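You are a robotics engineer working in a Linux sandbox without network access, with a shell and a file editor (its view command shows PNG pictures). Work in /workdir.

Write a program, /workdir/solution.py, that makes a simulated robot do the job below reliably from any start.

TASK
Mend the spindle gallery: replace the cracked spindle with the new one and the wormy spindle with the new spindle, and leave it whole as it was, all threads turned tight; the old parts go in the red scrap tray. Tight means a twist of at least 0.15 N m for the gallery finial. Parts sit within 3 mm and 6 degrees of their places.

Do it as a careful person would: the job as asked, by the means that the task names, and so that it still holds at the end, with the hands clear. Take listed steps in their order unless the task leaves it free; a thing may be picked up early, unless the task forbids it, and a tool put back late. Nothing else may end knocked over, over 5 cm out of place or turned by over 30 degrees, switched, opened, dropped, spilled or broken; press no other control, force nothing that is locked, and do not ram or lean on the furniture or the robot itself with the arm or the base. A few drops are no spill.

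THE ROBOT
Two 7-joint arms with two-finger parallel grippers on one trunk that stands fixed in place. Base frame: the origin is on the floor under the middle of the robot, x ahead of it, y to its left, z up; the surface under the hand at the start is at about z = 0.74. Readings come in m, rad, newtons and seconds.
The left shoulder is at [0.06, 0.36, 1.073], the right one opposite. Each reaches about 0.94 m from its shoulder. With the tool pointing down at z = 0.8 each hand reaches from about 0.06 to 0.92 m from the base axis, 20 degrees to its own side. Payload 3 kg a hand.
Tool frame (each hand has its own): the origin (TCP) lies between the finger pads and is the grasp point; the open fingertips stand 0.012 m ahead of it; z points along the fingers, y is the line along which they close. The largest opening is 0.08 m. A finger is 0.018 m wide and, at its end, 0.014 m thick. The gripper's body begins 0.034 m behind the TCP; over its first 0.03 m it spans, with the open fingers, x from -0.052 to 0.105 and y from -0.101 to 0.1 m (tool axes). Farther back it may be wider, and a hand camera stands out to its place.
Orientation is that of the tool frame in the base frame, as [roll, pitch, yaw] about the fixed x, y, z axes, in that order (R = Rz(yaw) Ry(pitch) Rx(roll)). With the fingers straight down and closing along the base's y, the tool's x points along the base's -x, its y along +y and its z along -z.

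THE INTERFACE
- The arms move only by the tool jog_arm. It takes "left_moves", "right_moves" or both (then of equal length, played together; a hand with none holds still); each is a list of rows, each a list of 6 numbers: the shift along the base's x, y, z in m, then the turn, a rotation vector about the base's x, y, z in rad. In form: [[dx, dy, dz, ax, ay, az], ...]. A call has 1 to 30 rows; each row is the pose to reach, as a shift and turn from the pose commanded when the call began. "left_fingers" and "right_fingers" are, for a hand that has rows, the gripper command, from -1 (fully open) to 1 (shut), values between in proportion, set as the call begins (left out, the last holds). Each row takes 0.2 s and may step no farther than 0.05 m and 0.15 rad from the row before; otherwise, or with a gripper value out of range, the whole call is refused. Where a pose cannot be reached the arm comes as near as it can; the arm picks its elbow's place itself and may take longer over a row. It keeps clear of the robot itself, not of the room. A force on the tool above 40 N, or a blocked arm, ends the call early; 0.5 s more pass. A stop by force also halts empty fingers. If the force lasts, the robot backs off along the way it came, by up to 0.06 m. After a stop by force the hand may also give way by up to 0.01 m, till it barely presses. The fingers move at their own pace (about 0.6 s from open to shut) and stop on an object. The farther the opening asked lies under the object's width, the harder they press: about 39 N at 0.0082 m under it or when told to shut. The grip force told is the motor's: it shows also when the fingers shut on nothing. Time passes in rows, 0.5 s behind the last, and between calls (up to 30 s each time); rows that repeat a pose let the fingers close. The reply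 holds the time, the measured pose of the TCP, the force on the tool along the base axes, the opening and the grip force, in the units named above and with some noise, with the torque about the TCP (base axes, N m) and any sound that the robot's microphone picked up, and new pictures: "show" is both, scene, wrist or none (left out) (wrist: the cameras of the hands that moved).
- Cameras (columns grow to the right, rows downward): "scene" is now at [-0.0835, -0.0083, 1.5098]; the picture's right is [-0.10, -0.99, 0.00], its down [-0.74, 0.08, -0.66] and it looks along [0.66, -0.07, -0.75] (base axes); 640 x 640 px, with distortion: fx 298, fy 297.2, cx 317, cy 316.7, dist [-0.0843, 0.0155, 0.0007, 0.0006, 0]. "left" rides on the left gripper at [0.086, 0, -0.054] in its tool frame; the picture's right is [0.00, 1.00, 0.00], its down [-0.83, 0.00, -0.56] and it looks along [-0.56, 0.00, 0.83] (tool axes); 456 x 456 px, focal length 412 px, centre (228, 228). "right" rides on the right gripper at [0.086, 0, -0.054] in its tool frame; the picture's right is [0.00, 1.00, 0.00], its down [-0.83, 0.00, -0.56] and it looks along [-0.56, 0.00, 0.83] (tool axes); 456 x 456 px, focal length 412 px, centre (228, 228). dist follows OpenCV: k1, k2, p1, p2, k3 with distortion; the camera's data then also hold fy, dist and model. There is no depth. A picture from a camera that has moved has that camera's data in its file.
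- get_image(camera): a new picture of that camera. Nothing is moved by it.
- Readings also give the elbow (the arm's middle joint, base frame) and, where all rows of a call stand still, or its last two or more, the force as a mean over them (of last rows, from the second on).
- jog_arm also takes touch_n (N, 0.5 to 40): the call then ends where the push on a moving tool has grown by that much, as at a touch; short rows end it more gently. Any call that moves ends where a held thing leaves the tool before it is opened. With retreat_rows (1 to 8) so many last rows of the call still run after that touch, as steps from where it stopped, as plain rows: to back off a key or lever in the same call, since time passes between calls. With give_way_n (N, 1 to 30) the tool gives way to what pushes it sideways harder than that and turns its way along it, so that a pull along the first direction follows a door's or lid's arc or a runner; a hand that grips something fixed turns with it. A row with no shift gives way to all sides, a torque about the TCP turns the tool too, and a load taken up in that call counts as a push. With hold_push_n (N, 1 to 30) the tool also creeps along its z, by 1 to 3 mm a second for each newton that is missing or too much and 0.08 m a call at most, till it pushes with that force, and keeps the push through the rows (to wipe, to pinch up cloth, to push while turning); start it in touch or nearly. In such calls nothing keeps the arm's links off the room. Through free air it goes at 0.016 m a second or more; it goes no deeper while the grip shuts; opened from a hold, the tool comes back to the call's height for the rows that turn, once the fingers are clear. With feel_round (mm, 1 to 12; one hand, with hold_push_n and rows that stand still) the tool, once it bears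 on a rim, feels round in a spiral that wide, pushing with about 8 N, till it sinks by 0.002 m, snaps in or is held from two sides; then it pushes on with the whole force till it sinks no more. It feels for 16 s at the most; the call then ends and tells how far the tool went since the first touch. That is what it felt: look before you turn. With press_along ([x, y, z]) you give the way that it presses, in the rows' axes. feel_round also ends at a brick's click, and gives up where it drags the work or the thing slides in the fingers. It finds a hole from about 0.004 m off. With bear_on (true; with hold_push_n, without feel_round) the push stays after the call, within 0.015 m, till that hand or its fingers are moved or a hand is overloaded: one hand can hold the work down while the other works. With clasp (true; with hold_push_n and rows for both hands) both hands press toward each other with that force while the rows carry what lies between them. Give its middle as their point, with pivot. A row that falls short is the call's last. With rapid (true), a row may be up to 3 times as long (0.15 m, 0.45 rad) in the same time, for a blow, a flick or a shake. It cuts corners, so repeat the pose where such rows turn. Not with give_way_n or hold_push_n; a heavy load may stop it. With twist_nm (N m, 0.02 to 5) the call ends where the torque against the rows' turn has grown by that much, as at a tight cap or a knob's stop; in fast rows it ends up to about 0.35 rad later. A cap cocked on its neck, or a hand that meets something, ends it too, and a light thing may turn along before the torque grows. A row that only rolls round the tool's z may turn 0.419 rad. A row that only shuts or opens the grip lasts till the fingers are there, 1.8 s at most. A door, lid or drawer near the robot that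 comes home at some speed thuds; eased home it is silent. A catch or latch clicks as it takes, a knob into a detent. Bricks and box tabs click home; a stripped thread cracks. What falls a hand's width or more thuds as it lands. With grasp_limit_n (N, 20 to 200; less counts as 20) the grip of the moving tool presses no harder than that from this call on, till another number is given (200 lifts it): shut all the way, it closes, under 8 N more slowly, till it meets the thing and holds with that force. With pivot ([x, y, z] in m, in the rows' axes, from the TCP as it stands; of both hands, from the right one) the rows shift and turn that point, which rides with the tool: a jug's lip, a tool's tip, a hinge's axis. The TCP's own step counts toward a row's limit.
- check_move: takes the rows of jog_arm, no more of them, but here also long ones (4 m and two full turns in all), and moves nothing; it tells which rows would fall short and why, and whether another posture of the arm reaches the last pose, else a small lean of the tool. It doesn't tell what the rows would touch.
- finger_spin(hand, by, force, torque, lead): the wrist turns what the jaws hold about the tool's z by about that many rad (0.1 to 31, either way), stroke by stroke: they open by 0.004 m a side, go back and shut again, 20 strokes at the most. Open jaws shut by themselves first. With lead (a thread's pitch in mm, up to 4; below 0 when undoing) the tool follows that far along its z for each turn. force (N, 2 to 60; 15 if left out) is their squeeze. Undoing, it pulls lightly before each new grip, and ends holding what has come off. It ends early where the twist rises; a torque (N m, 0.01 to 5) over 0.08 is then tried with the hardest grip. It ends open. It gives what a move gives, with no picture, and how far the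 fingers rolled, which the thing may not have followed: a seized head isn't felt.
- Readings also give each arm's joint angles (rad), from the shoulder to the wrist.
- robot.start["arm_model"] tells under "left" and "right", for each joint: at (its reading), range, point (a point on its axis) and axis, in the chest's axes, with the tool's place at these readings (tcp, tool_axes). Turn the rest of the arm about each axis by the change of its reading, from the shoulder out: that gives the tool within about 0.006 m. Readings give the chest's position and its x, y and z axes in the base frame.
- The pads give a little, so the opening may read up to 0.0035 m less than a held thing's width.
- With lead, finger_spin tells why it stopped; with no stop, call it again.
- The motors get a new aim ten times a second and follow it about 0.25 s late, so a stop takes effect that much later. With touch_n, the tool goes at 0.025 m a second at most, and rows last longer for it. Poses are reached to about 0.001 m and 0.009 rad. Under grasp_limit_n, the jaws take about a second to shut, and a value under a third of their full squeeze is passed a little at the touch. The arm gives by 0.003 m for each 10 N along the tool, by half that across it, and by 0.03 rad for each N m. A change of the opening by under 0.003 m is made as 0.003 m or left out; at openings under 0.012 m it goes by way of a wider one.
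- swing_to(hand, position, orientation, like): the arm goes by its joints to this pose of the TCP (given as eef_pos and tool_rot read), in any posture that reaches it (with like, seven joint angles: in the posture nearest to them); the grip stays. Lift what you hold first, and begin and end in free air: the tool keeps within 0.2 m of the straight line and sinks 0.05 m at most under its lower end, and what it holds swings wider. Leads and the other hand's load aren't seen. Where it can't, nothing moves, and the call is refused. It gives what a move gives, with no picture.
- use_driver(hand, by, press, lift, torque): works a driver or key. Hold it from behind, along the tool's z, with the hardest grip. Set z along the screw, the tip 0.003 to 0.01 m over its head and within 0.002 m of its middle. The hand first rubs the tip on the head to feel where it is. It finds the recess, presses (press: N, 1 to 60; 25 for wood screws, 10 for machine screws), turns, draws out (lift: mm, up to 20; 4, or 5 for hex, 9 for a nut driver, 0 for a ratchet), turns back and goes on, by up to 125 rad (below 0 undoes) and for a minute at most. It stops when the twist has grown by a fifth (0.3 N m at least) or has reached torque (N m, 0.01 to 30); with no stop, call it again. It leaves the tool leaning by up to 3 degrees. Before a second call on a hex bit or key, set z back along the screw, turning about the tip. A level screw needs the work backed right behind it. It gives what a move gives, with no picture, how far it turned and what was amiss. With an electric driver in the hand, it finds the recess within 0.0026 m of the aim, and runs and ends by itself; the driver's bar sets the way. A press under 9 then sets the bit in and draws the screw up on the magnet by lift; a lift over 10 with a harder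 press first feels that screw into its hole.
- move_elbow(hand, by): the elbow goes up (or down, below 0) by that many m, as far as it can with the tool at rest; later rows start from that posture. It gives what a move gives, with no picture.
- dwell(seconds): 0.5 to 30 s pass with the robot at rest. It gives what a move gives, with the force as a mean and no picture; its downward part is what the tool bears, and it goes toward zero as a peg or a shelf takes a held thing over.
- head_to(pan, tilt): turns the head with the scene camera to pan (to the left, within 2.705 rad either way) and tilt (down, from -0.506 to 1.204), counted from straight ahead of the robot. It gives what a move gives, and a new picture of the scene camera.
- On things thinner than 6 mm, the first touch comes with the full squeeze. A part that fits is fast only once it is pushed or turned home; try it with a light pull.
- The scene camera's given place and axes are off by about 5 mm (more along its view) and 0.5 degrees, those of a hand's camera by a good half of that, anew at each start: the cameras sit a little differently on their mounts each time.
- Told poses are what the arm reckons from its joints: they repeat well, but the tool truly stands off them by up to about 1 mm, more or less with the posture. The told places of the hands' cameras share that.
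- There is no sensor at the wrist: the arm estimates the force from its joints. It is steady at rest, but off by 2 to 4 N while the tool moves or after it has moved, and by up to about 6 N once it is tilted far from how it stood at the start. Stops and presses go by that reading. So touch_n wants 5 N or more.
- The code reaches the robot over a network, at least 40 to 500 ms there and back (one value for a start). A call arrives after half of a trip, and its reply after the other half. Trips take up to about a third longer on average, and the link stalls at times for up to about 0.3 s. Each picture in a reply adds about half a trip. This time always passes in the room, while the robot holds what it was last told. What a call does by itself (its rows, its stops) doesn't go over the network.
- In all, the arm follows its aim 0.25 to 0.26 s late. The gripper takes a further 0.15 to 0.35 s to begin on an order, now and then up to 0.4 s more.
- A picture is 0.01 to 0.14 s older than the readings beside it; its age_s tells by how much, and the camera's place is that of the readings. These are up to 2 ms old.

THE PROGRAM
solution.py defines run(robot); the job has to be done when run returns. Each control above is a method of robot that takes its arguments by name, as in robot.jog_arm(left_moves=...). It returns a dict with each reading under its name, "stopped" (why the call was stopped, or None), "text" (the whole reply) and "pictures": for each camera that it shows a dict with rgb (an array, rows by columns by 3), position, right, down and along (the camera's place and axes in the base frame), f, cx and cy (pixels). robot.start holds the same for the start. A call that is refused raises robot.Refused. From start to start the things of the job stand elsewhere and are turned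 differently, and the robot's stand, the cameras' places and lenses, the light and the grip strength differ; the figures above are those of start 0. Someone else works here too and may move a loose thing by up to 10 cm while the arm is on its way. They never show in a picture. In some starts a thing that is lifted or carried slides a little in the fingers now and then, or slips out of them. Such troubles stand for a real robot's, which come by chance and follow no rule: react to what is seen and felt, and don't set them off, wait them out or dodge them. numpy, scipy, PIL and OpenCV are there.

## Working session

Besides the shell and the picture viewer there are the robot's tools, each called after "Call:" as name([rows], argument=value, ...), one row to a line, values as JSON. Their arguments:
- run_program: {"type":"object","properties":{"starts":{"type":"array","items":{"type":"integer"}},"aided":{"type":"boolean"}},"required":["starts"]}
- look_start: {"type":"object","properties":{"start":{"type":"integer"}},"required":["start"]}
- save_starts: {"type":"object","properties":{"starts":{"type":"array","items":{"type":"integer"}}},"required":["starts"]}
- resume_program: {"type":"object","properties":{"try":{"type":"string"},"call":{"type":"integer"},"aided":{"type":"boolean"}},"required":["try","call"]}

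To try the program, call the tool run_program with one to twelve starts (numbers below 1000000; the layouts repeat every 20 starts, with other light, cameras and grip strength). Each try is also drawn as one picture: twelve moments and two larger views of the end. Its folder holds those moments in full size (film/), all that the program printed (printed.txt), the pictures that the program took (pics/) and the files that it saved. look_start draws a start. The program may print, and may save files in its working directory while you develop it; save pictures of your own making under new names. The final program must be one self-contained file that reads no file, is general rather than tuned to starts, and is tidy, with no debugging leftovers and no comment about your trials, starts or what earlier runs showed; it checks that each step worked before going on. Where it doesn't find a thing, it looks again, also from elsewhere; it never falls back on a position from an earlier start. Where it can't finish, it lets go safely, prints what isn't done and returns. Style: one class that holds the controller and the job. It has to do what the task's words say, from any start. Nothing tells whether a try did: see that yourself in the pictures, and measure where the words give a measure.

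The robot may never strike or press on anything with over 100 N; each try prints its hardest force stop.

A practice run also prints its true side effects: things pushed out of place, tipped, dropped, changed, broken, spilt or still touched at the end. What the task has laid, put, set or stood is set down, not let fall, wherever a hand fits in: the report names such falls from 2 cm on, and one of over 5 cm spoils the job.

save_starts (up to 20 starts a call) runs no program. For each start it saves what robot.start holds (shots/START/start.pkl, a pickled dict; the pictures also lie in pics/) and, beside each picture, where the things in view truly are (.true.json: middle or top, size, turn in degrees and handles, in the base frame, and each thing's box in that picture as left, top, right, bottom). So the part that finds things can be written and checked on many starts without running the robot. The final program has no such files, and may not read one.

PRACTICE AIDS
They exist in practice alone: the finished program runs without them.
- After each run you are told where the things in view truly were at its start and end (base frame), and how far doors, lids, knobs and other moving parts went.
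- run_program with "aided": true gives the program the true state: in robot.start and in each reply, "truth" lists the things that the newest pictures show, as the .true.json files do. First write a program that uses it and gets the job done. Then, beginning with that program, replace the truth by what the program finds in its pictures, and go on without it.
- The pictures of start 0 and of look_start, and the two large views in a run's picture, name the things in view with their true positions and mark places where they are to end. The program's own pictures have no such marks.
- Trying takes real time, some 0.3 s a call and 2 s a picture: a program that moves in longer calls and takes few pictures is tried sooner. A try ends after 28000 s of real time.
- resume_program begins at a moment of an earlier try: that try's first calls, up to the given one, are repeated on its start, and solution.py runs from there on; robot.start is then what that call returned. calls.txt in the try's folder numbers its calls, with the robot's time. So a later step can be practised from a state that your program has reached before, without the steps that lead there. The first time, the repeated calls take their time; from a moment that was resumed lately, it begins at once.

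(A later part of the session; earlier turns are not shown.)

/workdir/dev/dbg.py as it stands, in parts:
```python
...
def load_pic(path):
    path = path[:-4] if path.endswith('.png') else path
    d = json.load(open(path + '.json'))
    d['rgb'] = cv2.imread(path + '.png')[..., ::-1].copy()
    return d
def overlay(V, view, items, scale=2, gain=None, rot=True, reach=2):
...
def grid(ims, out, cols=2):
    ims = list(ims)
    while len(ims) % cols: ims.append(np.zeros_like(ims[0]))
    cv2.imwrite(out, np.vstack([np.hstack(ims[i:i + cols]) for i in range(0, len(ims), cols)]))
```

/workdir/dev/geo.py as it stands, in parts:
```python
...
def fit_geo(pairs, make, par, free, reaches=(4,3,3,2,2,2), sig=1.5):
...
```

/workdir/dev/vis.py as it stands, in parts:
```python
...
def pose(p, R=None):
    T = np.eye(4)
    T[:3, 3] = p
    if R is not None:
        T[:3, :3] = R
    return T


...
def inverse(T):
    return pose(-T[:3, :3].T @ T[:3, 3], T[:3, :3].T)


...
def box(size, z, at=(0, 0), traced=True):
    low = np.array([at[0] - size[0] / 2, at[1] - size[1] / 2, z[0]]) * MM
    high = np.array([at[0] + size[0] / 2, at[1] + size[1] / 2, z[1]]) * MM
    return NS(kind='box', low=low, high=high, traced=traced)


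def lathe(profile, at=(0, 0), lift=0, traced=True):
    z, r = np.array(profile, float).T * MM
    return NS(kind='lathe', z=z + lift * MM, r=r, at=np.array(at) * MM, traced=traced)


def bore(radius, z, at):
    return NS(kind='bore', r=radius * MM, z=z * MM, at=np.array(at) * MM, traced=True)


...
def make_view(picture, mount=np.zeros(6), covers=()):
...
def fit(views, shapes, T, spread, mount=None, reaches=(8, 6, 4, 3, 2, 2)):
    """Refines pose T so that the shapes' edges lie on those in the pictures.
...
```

View /workdir/pics/z.png

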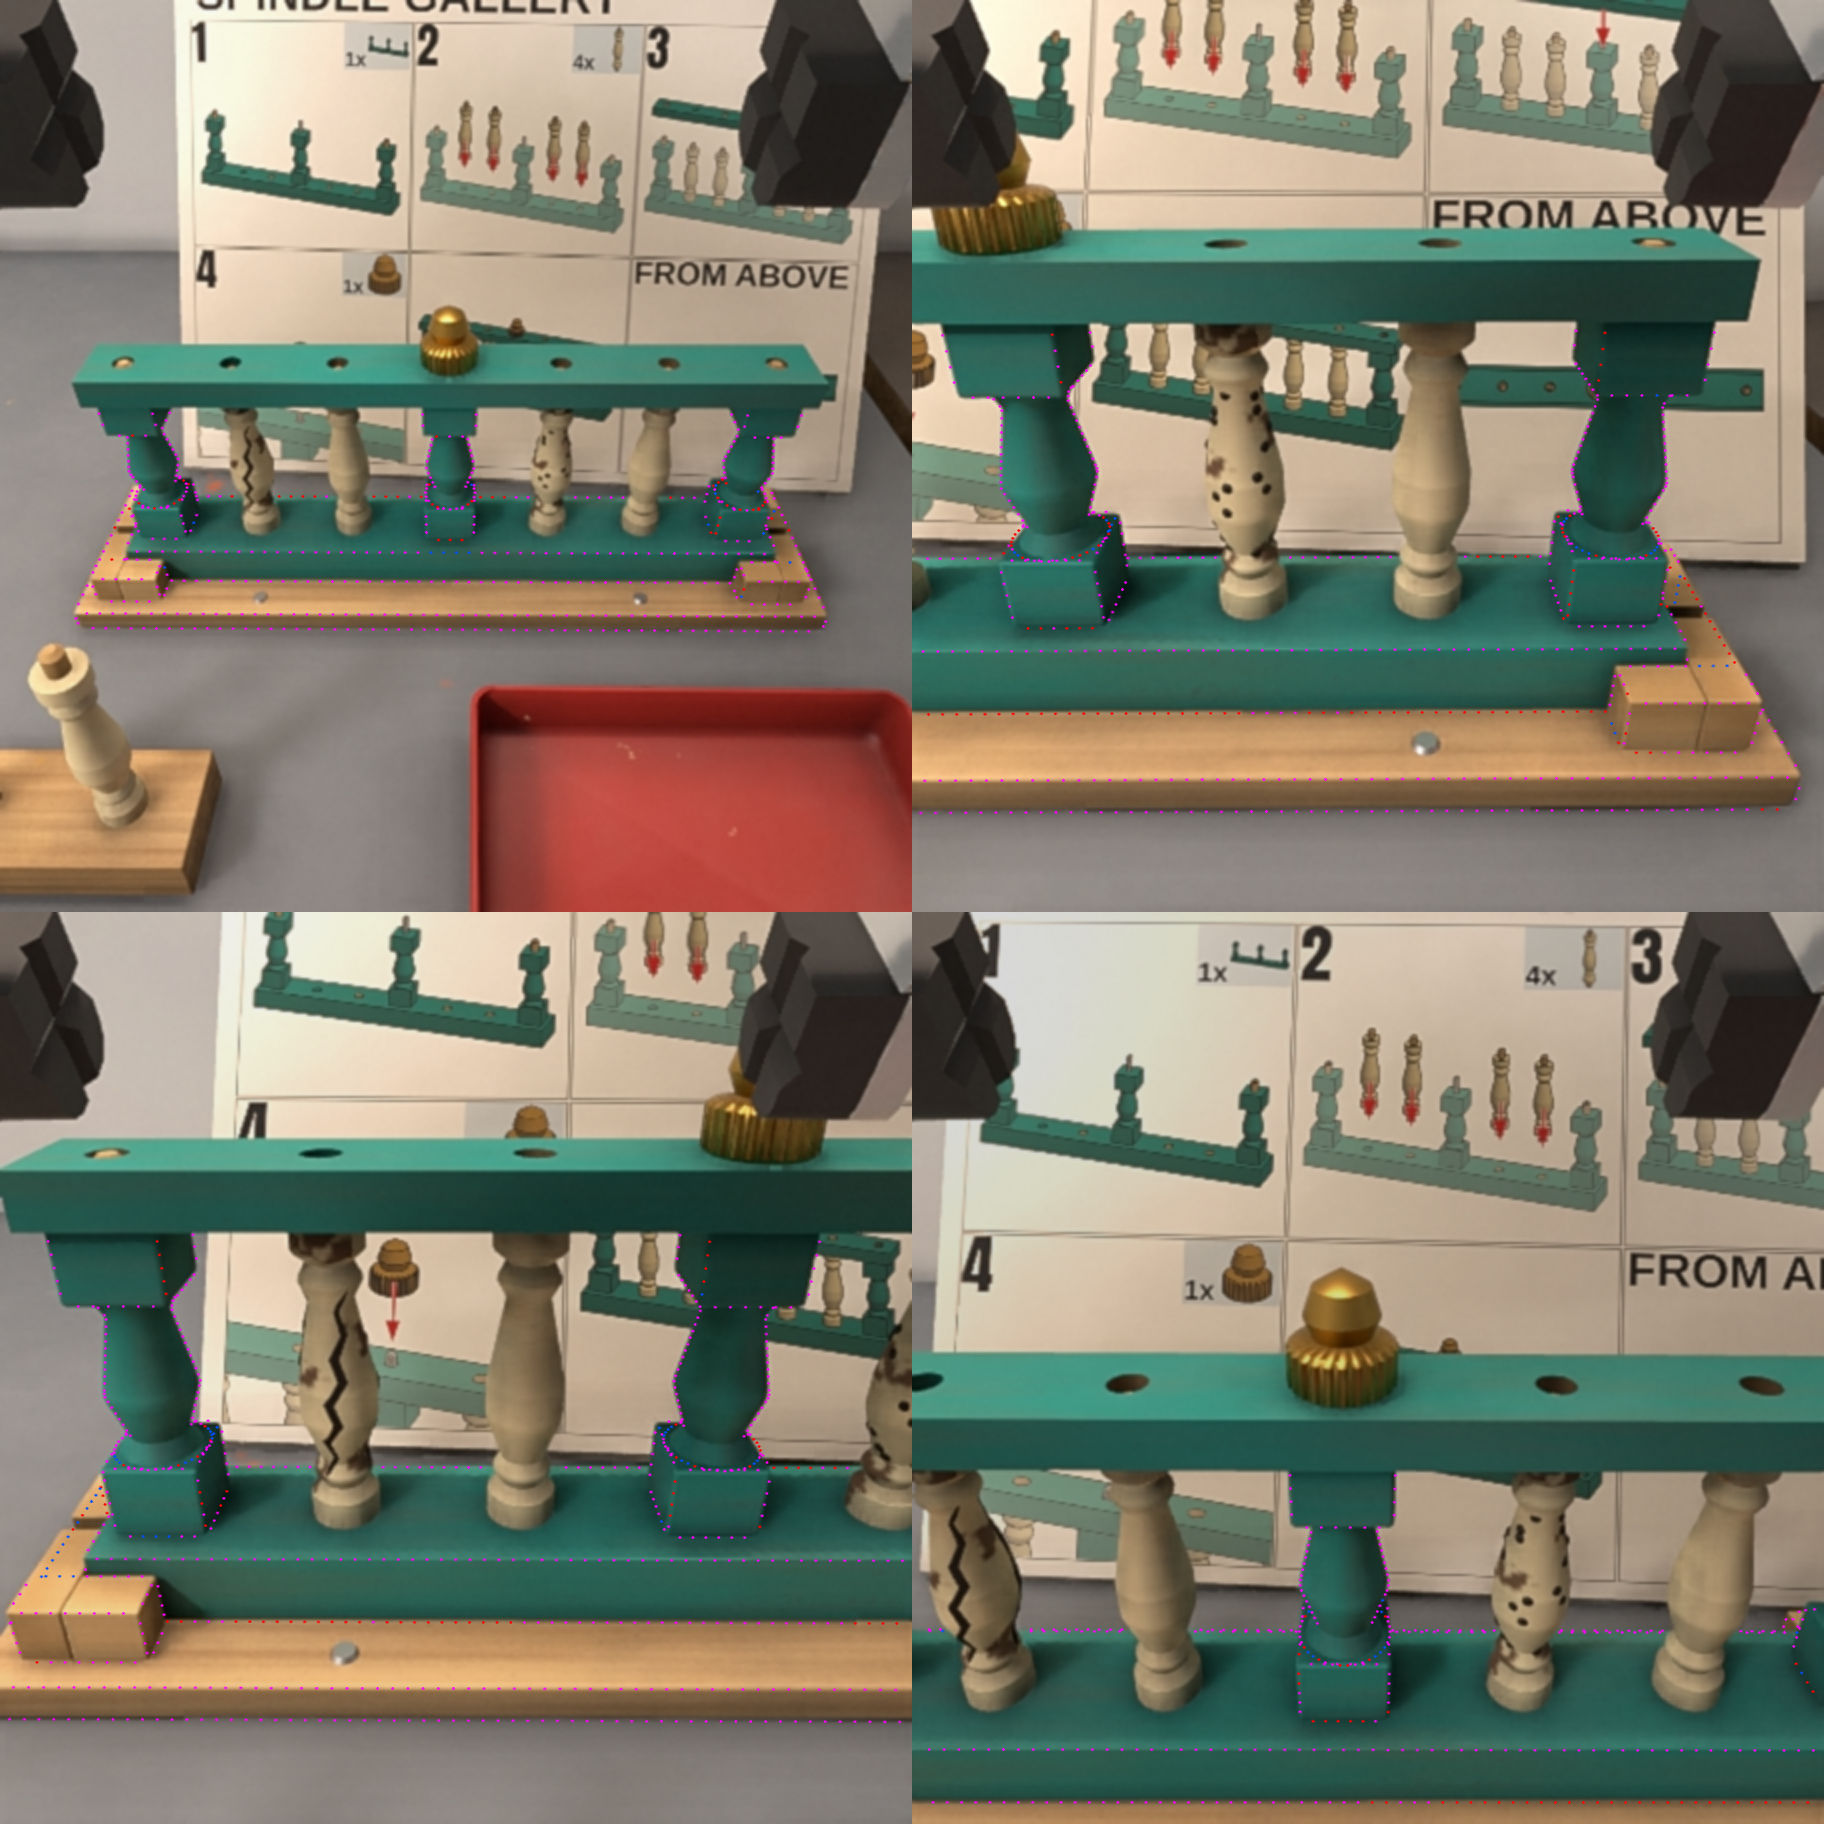

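```bash
cd /workdir; cat > dev/t2.py <<'EOF'
exec(open('dev/geo.py').read())
mount=np.array([-0.004,-0.0009,0.0024,-0.0036,0.0004,0.0023])
L=lambda f: make_view(load_pic(f), mount)
a=L('runs/002_start0/pics/032_right'); b=L('runs/002_start0/pics/035_right'); c=L('runs/002_start0/pics/009_right'); d=L('runs/002_start0/pics/013_right'); e=L('runs/002_start0/pics/017_right')
def sp(p):
    return [lathe([(-11,2.8),(-9.8,4),(0,4),(0,p['r0']),(p['z1'],p['r0']),(p['z2'],p['r2']),(p['z3'],p['r3']),(p['z4'],p['r4']),(p['z5'],p['r5']),(p['z6'],p['r6']),(p['z6b'],p['r6b']),(p['z7'],p['r7']),(p['z8'],p['r8']),(p['z9'],p['r9']),(p['z10'],p['r10']),(p['z11'],p['r10']),(p['z11'],p['rp']),(p['z12'],p['rp']),(p['z13'],p['r13'])]),
       box((44,44),(-22,0),traced=False)]
P=dict(r0=9,z1=7,z2=10.5,r2=6,z3=14,r3=7.5,z4=19,r4=5.5,z5=30,r5=9.7,z6=40,r6=10.4,z6b=55,r6b=8.3,z7=67,r7=6,z8=72,r8=7.8,z9=77,r9=5.5,z10=80,r10=9,z11=88,rp=4,z12=96,z13=98,r13=2)
items=[([a,b],pose([0.515,0.125,0.764])),([a,b],pose([0.515,0.185,0.764])),([c],pose([0.6697,-0.1079,0.774])),([d,e],pose([0.6697,0.0461,0.774]))]
G=pose([0.6697,-0.0059,0.7521])
for v in (c,d,e): v.covers=[([box((34,340),(110,124))],G)]
for it in range(3):
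    pairs=[]
    for vs,T in items:
        f=fit(vs,sp(P),T,[0.001,0.001,0.0003,0.003,0.003,1e-6],reaches=(4,3,2,2)); print(f.T[:3,3],f.support)
        pairs+=[(v,f.T) for v in vs]
    P=fit_geo(pairs,sp,P,list(P),reaches=(3,3,2,2),sig=1.5)
def fin(p):
    return [lathe([(0,p['r0']),(p['z1'],p['r0']),(p['z2'],p['r2']),(p['z3'],p['r3']),(p['z4'],p['r4']),(30,p['r5'])])]
F=dict(r0=13,z1=10,z2=14,r2=6,z3=19,r3=8.5,z4=27,r4=6,r5=0.5)
fv=[e,L('runs/002_start0/pics/020_right'),L('runs/002_start0/pics/028_right'),L('runs/002_start0/pics/039_right'),L('runs/003_start0/pics/003_right')]
for v in fv: v.covers=[]
for it in range(2):
    f=fit(fv,fin(F),pose([0.6697,-0.0059,0.876]),[0.001,0.001,0.0003,0.003,0.003,1e-6],reaches=(4,3,2,2)); print(f.T[:3,3],f.support)
    F=fit_geo([(v,f.T) for v in fv],fin,F,list(F),reaches=(4,3,2,2),sig=1.5)
def crop(v,items,x,y,w=200,s=4): 
    return overlay(V,v,items,s)[y*s:(y+w)*s,x*s:(x+w)*s]
grid([crop(a,[(sp(P),T) for v,T in pairs if v is a],125,120),crop(b,[(sp(P),T) for v,T in pairs if v is b],110,130),crop(e,[(fin(F),f.T)],165,165,100,8),crop(fv[4],[(fin(F),f.T)],165,165,100,8)],'pics/z.png')
EOF
python3 dev/t2.py
```

```text
[0.515  0.1242 0.7641] 0.7933579335793358
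[0.5146 0.1842 0.764 ] 0.7906976744186046
[ 0.6694 -0.1079  0.774 ] 0.7522123893805309
[0.6694 0.0462 0.7739] 0.7710280373831776
{'r0': 9.33, 'z1': 7.97, 'z2': 10.49, 'r2': 5.98, 'z3': 15.39, 'r3': 8.09, 'z4': 19.56, 'r4': 6.04, 'z5': 31.68, 'r5': 10.25, 'z6': 40.68, 'r6': 10.66, 'z6b': 54.9, 'r6b': 8.03, 'z7': 66.1, 'r7': 5.83, 'z8': 71.22, 'r8': 8.2, 'z9': 76.83, 'r9': 5.86, 'z10': 79.38, 'r10': 9.48, 'z11': 87.5, 'rp': 4.16, 'z12': 96.26, 'z13': 98.52, 'r13': 2.21}
[0.5148 0.1241 0.7639] 0.8953068592057761
[0.5149 0.1842 0.7639] 0.9239130434782609
[ 0.6694 -0.1079  0.7739] 0.9256198347107438
[0.6698 0.0463 0.774 ] 0.9523809523809523
{'r0': 9.4, 'z1': 7.85, 'z2': 10.41, 'r2': 6.12, 'z3': 15.28, 'r3': 8.07, 'z4': 19.83, 'r4': 6.2, 'z5': 32.05, 'r5': 10.39, 'z6': 41.39, 'r6': 10.57, 'z6b': 54.89, 'r6b': 7.99, 'z7': 65.9, 'r7': 5.86, 'z8': 71.23, 'r8': 8.21, 'z9': 76.23, 'r9': 6.02, 'z10': 79.27, 'r10': 9.53, 'z11': 87.54, 'rp': 4.16, 'z12': 96.31, 'z13': 98.58, 'r13': 2.15}
[0.5149 0.1241 0.7639] 0.9124087591240876
[0.515  0.1842 0.7639] 0.9340659340659341
[ 0.6696 -0.1079  0.7739] 0.9152542372881356
[0.6699 0.0463 0.774 ] 0.9454545454545454
{'r0': 9.42, 'z1': 7.79, 'z2': 10.39, 'r2': 6.14, 'z3': 15.21, 'r3': 8.13, 'z4': 19.89, 'r4': 6.24, 'z5': 32.12, 'r5': 10.43, 'z6': 41.62, 'r6': 10.55, 'z6b': 54.89, 'r6b': 7.97, 'z7': 65.78, 'r7': 5.88, 'z8': 71.24, 'r8': 8.22, 'z9': 76.04, 'r9': 6.03, 'z10': 79.27, 'r10': 9.54, 'z11': 87.53, 'rp': 4.16, 'z12': 96.3, 'z13': 98.57, 'r13': 2.14}
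[ 0.6702 -0.006   0.8762] 0.5389755011135857
{'r0': 13.07, 'z1': 10.32, 'z2': 13.3, 'r2': 7.28, 'z3': 17.68, 'r3': 9.23, 'z4': 24.95, 'r4': 7.23, 'r5': -0.25}
[ 0.6699 -0.0062  0.8764] 0.8
{'r0': 13.08, 'z1': 10.28, 'z2': 13.17, 'r2': 7.63, 'z3': 17.53, 'r3': 9.36, 'z4': 25.06, 'r4': 7.19, 'r5': -0.74}
```

View /workdir/pics/z.png

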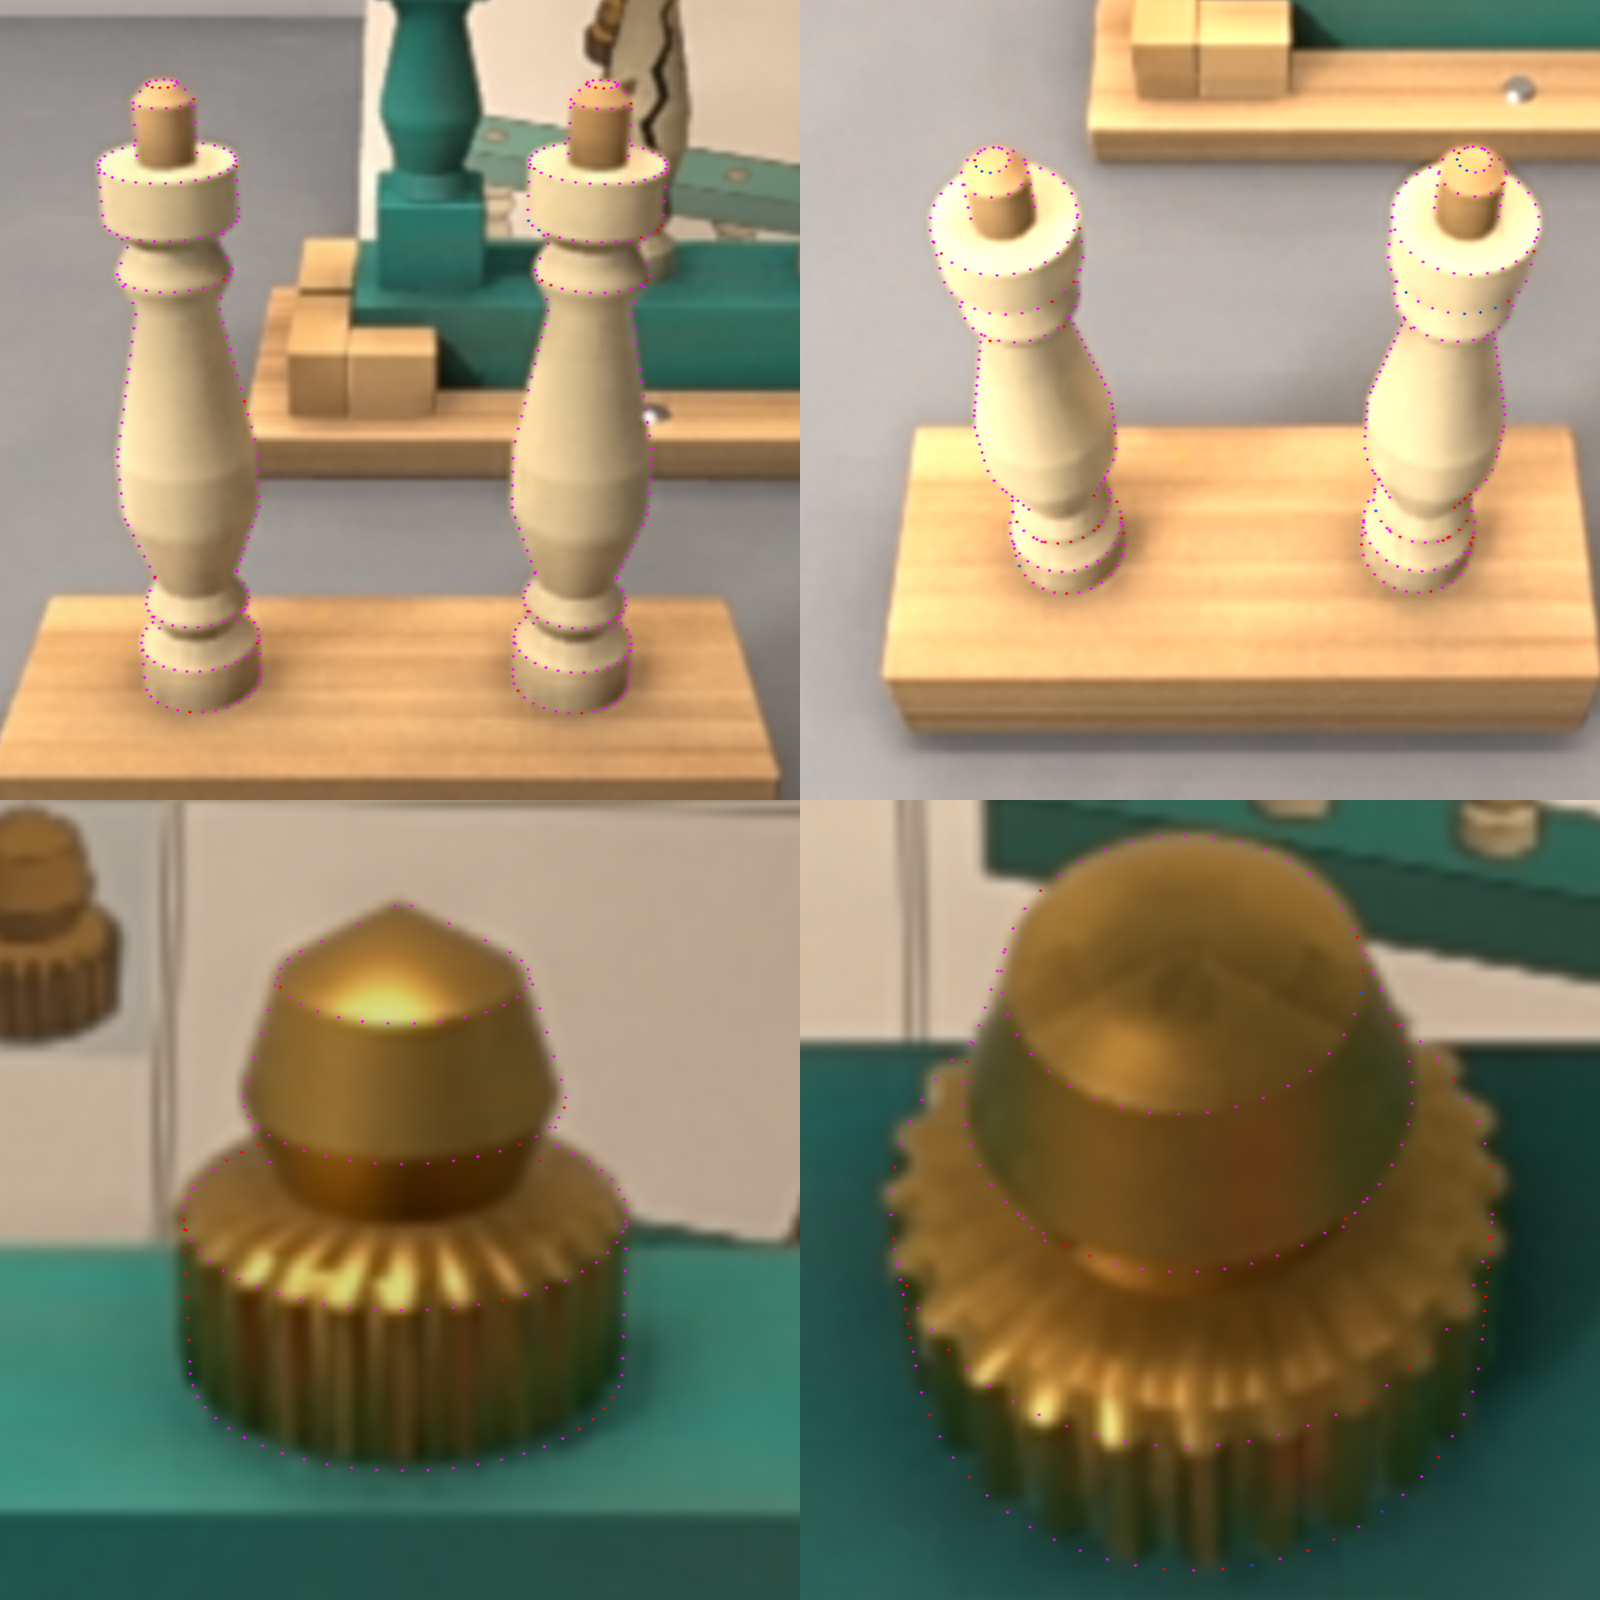

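```bash
cd /workdir; cat > dev/t3.py <<'EOF'
exec(open('dev/geo.py').read())
SP=[(-11,2.8),(-9.8,4),(0,4),(0,9.45),(7.8,9.45),(10.4,6.1),(15.2,8.1),(19.8,6.1),(32.1,10.45),(41.6,10.5),(65.8,5.85),(71.2,8.15),(76,6),(79.3,9.5),(87.6,9.5),(87.6,4.05),(96.2,4.05),(98.5,2.1)]
def base(p, sp=(-102,-52,52,102)):
    s=[box((44,340),(0,22))]
    for y in (-152,0,152):
        s+=[box((25.2,25.2),(22,44),(0,y)), box((p['uw'],p['uw']),(90.6,p['top']),(0,y)),
            lathe([(44,11),(48.6,7.85),(62.2,12.2),(84,7.85),(90.6,11)],(0,y))]
    s+=[lathe([(p['top'],p['rp']),(p['z1'],p['rp']),(p['z2'],p['r2'])],(0,y)) for y in (-152,152)]
    s+=[lathe([(p['top'],p['rs']),(p['s1'],p['rs']),(p['s2'],p['r3'])])]
    s+=[lathe(SP,(0,y),22,traced=False) for y in sp]
    s+=[bore(p['rb'],22,(0,y)) for y in (-102,-52,52,102) if y not in sp]
    s+=[box((14,33),(0,16.5),(i*30,j*168),traced=False) for i in (-1,1) for j in (-1,1)]
    return s
P=dict(uw=25.2,top=110,rp=4,z1=120,z2=122,r2=2.2,rs=3,s1=129,s2=130,r3=2,rb=4.6)
vs=[make_view(load_pic('runs/004_start0/pics/%03d_left'%i)) for i in (51,54,58,61)]
T=pose([0.669,-0.0057,0.752]); mount=np.zeros(6)
for it in range(2):
    f=fit(vs,base(P),T,[0.001,0.001,0.001,0.001,0.001,0.005],mount=mount,reaches=(12,10,8,6,4,3,2,2)); mount=f.mount
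    print(f.T[:3,3], Rotation.from_matrix(f.T[:3,:3]).as_rotvec(), f.support, f.count, f.mount)
    P=fit_geo([(v,f.T) for v in vs],base,P,list(P)[:-1])
v2=[make_view(load_pic('runs/005_start0/pics/%03d_left'%i),mount) for i in (90,91)]
b2=lambda p: base(p,(-102,-52,52))
prs=[]
for v in v2:
    g=fit([v],b2(P),f.T,[0.002,0.002,0.001,0.001,0.001,0.005]); print(g.T[:3,3],g.support); prs.append((v,g.T))
P=fit_geo(prs,b2,P,['rb'])
ims=[overlay(V,vs[1],[(base(P),f.T)]),overlay(V,v2[0],[(b2(P),prs[0][1])])]
# in-hand
def sp(p): return [lathe([(p['f0'],p['r0']),(p['f1'],p['rp']),(0,p['rp'])]+SP[3:])]
Q=dict(f0=-11,r0=2.8,f1=-9.8,rp=4)
def fingers(v,w):
    cam=pose([0.086,0,-0.054],np.array([[0,1,0],[-0.8276,0,-0.5613],[-0.5613,0,0.8276]]).T)
    return ([box((19,16),(-30,12.5),(0,k*(w/2+7.5))) for k in (-1,1)], v.told@inverse(cam))
for i,p0,w in ((76,[0.669,0.097,0.81],18.9),(105,[0.668,0.097,0.793],17.6),(102,[0.515,0.126,0.899],17.6)):
    v=make_view(load_pic('runs/005_start0/pics/%03d_left'%i),mount); v.covers=[fingers(v,w)]
    for d in ([0,0,0],[0.002,0,0],[0,0,0.003],[-0.002,0.001,-0.002]):
        g=fit([v],sp(Q),pose(np.array(p0)+d),[0.003,0.001,0.003,0.02,0.05,1e-6]); print(i,g.T[:3,3],g.T[:3,2],g.support)
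    if i==76: Q=fit_geo([(v,g.T)],sp,Q,list(Q))
    if i!=102: ims.append(overlay(V,v,[(sp(Q),g.T)]))
grid(ims,'pics/z.png')
mount=np.array([-0.004,-0.0009,0.0024,-0.0036,0.0004,0.0023])
L=lambda f: make_view(load_pic(f), mount)
st=lambda p:[box((p['w'],p['l']),(p['z0'],p['z1']))]+[lathe(SP,(0,y),24,traced=False) for y in (-30,30)]
fit_geo([(L('runs/002_start0/pics/%03d_right'%i),pose([0.515,0.1541,0.74])) for i in (32,35,39,6)],st,dict(w=50,l=120,z0=0,z1=24),['w','l','z0','z1'],reaches=(8,6,4,3,2))
rl=lambda p:[bore(p['r'],124,(0,0)),lathe([(110,3),(130,3)],traced=False)]
v=L('runs/004_start0/pics/048_right')
g=fit([v],[box((34,340),(-7,7)),bore(5,7,(0,-52)),bore(4,7,(0,0))],pose([0.6684,-0.006,0.9535]),[0.002,0.002,0.002,0.02,0.02,0.02]);print(g.T,g.support)
fit_geo([(v,g.T)],lambda p:[bore(p['r'],7,(0,0))],dict(r=4),['r'])
EOF
python3 dev/t3.py
```

```text
[ 0.6689 -0.0053  0.752 ] [ 0.0001 -0.0002 -0.0011] 0.8385964912280702 1425 [-0.0032 -0.0053 -0.0029 -0.0017  0.0037 -0.0013]
{'uw': 24.99, 'top': 109.62, 'rp': 4.03, 'z1': 120.01, 'z2': 121.77, 'r2': 4.1, 'rs': 2.78, 's1': 129.36, 's2': 130.52, 'r3': 2.01}
[ 0.6686 -0.0053  0.7519] [ 0.0002 -0.0003 -0.0011] 0.8500350385423966 1427 [-0.0032 -0.0055 -0.003  -0.0015  0.0038 -0.0015]
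{'uw': 24.98, 'top': 109.59, 'rp': 4.04, 'z1': 120.0, 'z2': 121.76, 'r2': 4.12, 'rs': 2.74, 's1': 129.63, 's2': 130.5, 'r3': 2.01}
[ 0.6683 -0.0055  0.752 ] 0.8053892215568862
[ 0.6689 -0.005   0.7516] 0.7583333333333333
{'rb': 4.89}
76 [0.6684 0.0971 0.8098] [0.0077 0.0023 1.    ] 0.8260869565217391
76 [0.6688 0.0972 0.8096] [0.0075 0.0013 1.    ] 0.83399209486166
76 [0.6686 0.0971 0.8129] [0.0255 0.0041 0.9997] 0.3492063492063492
76 [0.669  0.0972 0.8094] [0.0073 0.0007 1.    ] 0.7952755905511811
{'f0': -11.23, 'r0': 2.75, 'f1': -9.3, 'rp': 4.56}
105 [0.6675 0.0974 0.7931] [ 0.0072 -0.0063  1.    ] 0.8944723618090452
105 [0.6676 0.0974 0.7931] [ 0.0073 -0.0064  1.    ] 0.8894472361809045
105 [0.6674 0.0974 0.7933] [ 0.0051 -0.0062  1.    ] 0.9095477386934674
105 [0.6648 0.0972 0.7897] [0.026  0.0129 0.9996] 0.33653846153846156
102 [0.5138 0.1265 0.8993] [ 0.0002 -0.0045  1.    ] 0.8592964824120602
102 [0.5139 0.1265 0.8993] [ 0.0005 -0.0045  1.    ] 0.864321608040201
102 [0.5135 0.1265 0.8996] [ 0.0163 -0.0029  0.9999] 0.788659793814433
102 [0.5138 0.1266 0.8993] [ 0.0005 -0.0049  1.    ] 0.8706467661691543
{'w': 49.72, 'l': 119.27, 'z0': -2.78, 'z1': 23.33}
[[ 1.      0.0025 -0.0018  0.6685]
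 [-0.0025  1.      0.0006 -0.0074]
 [ 0.0018 -0.0006  1.      0.9536]
 [ 0.      0.      0.      1.    ]] 0.842741935483871
{'r': 3.92}
```

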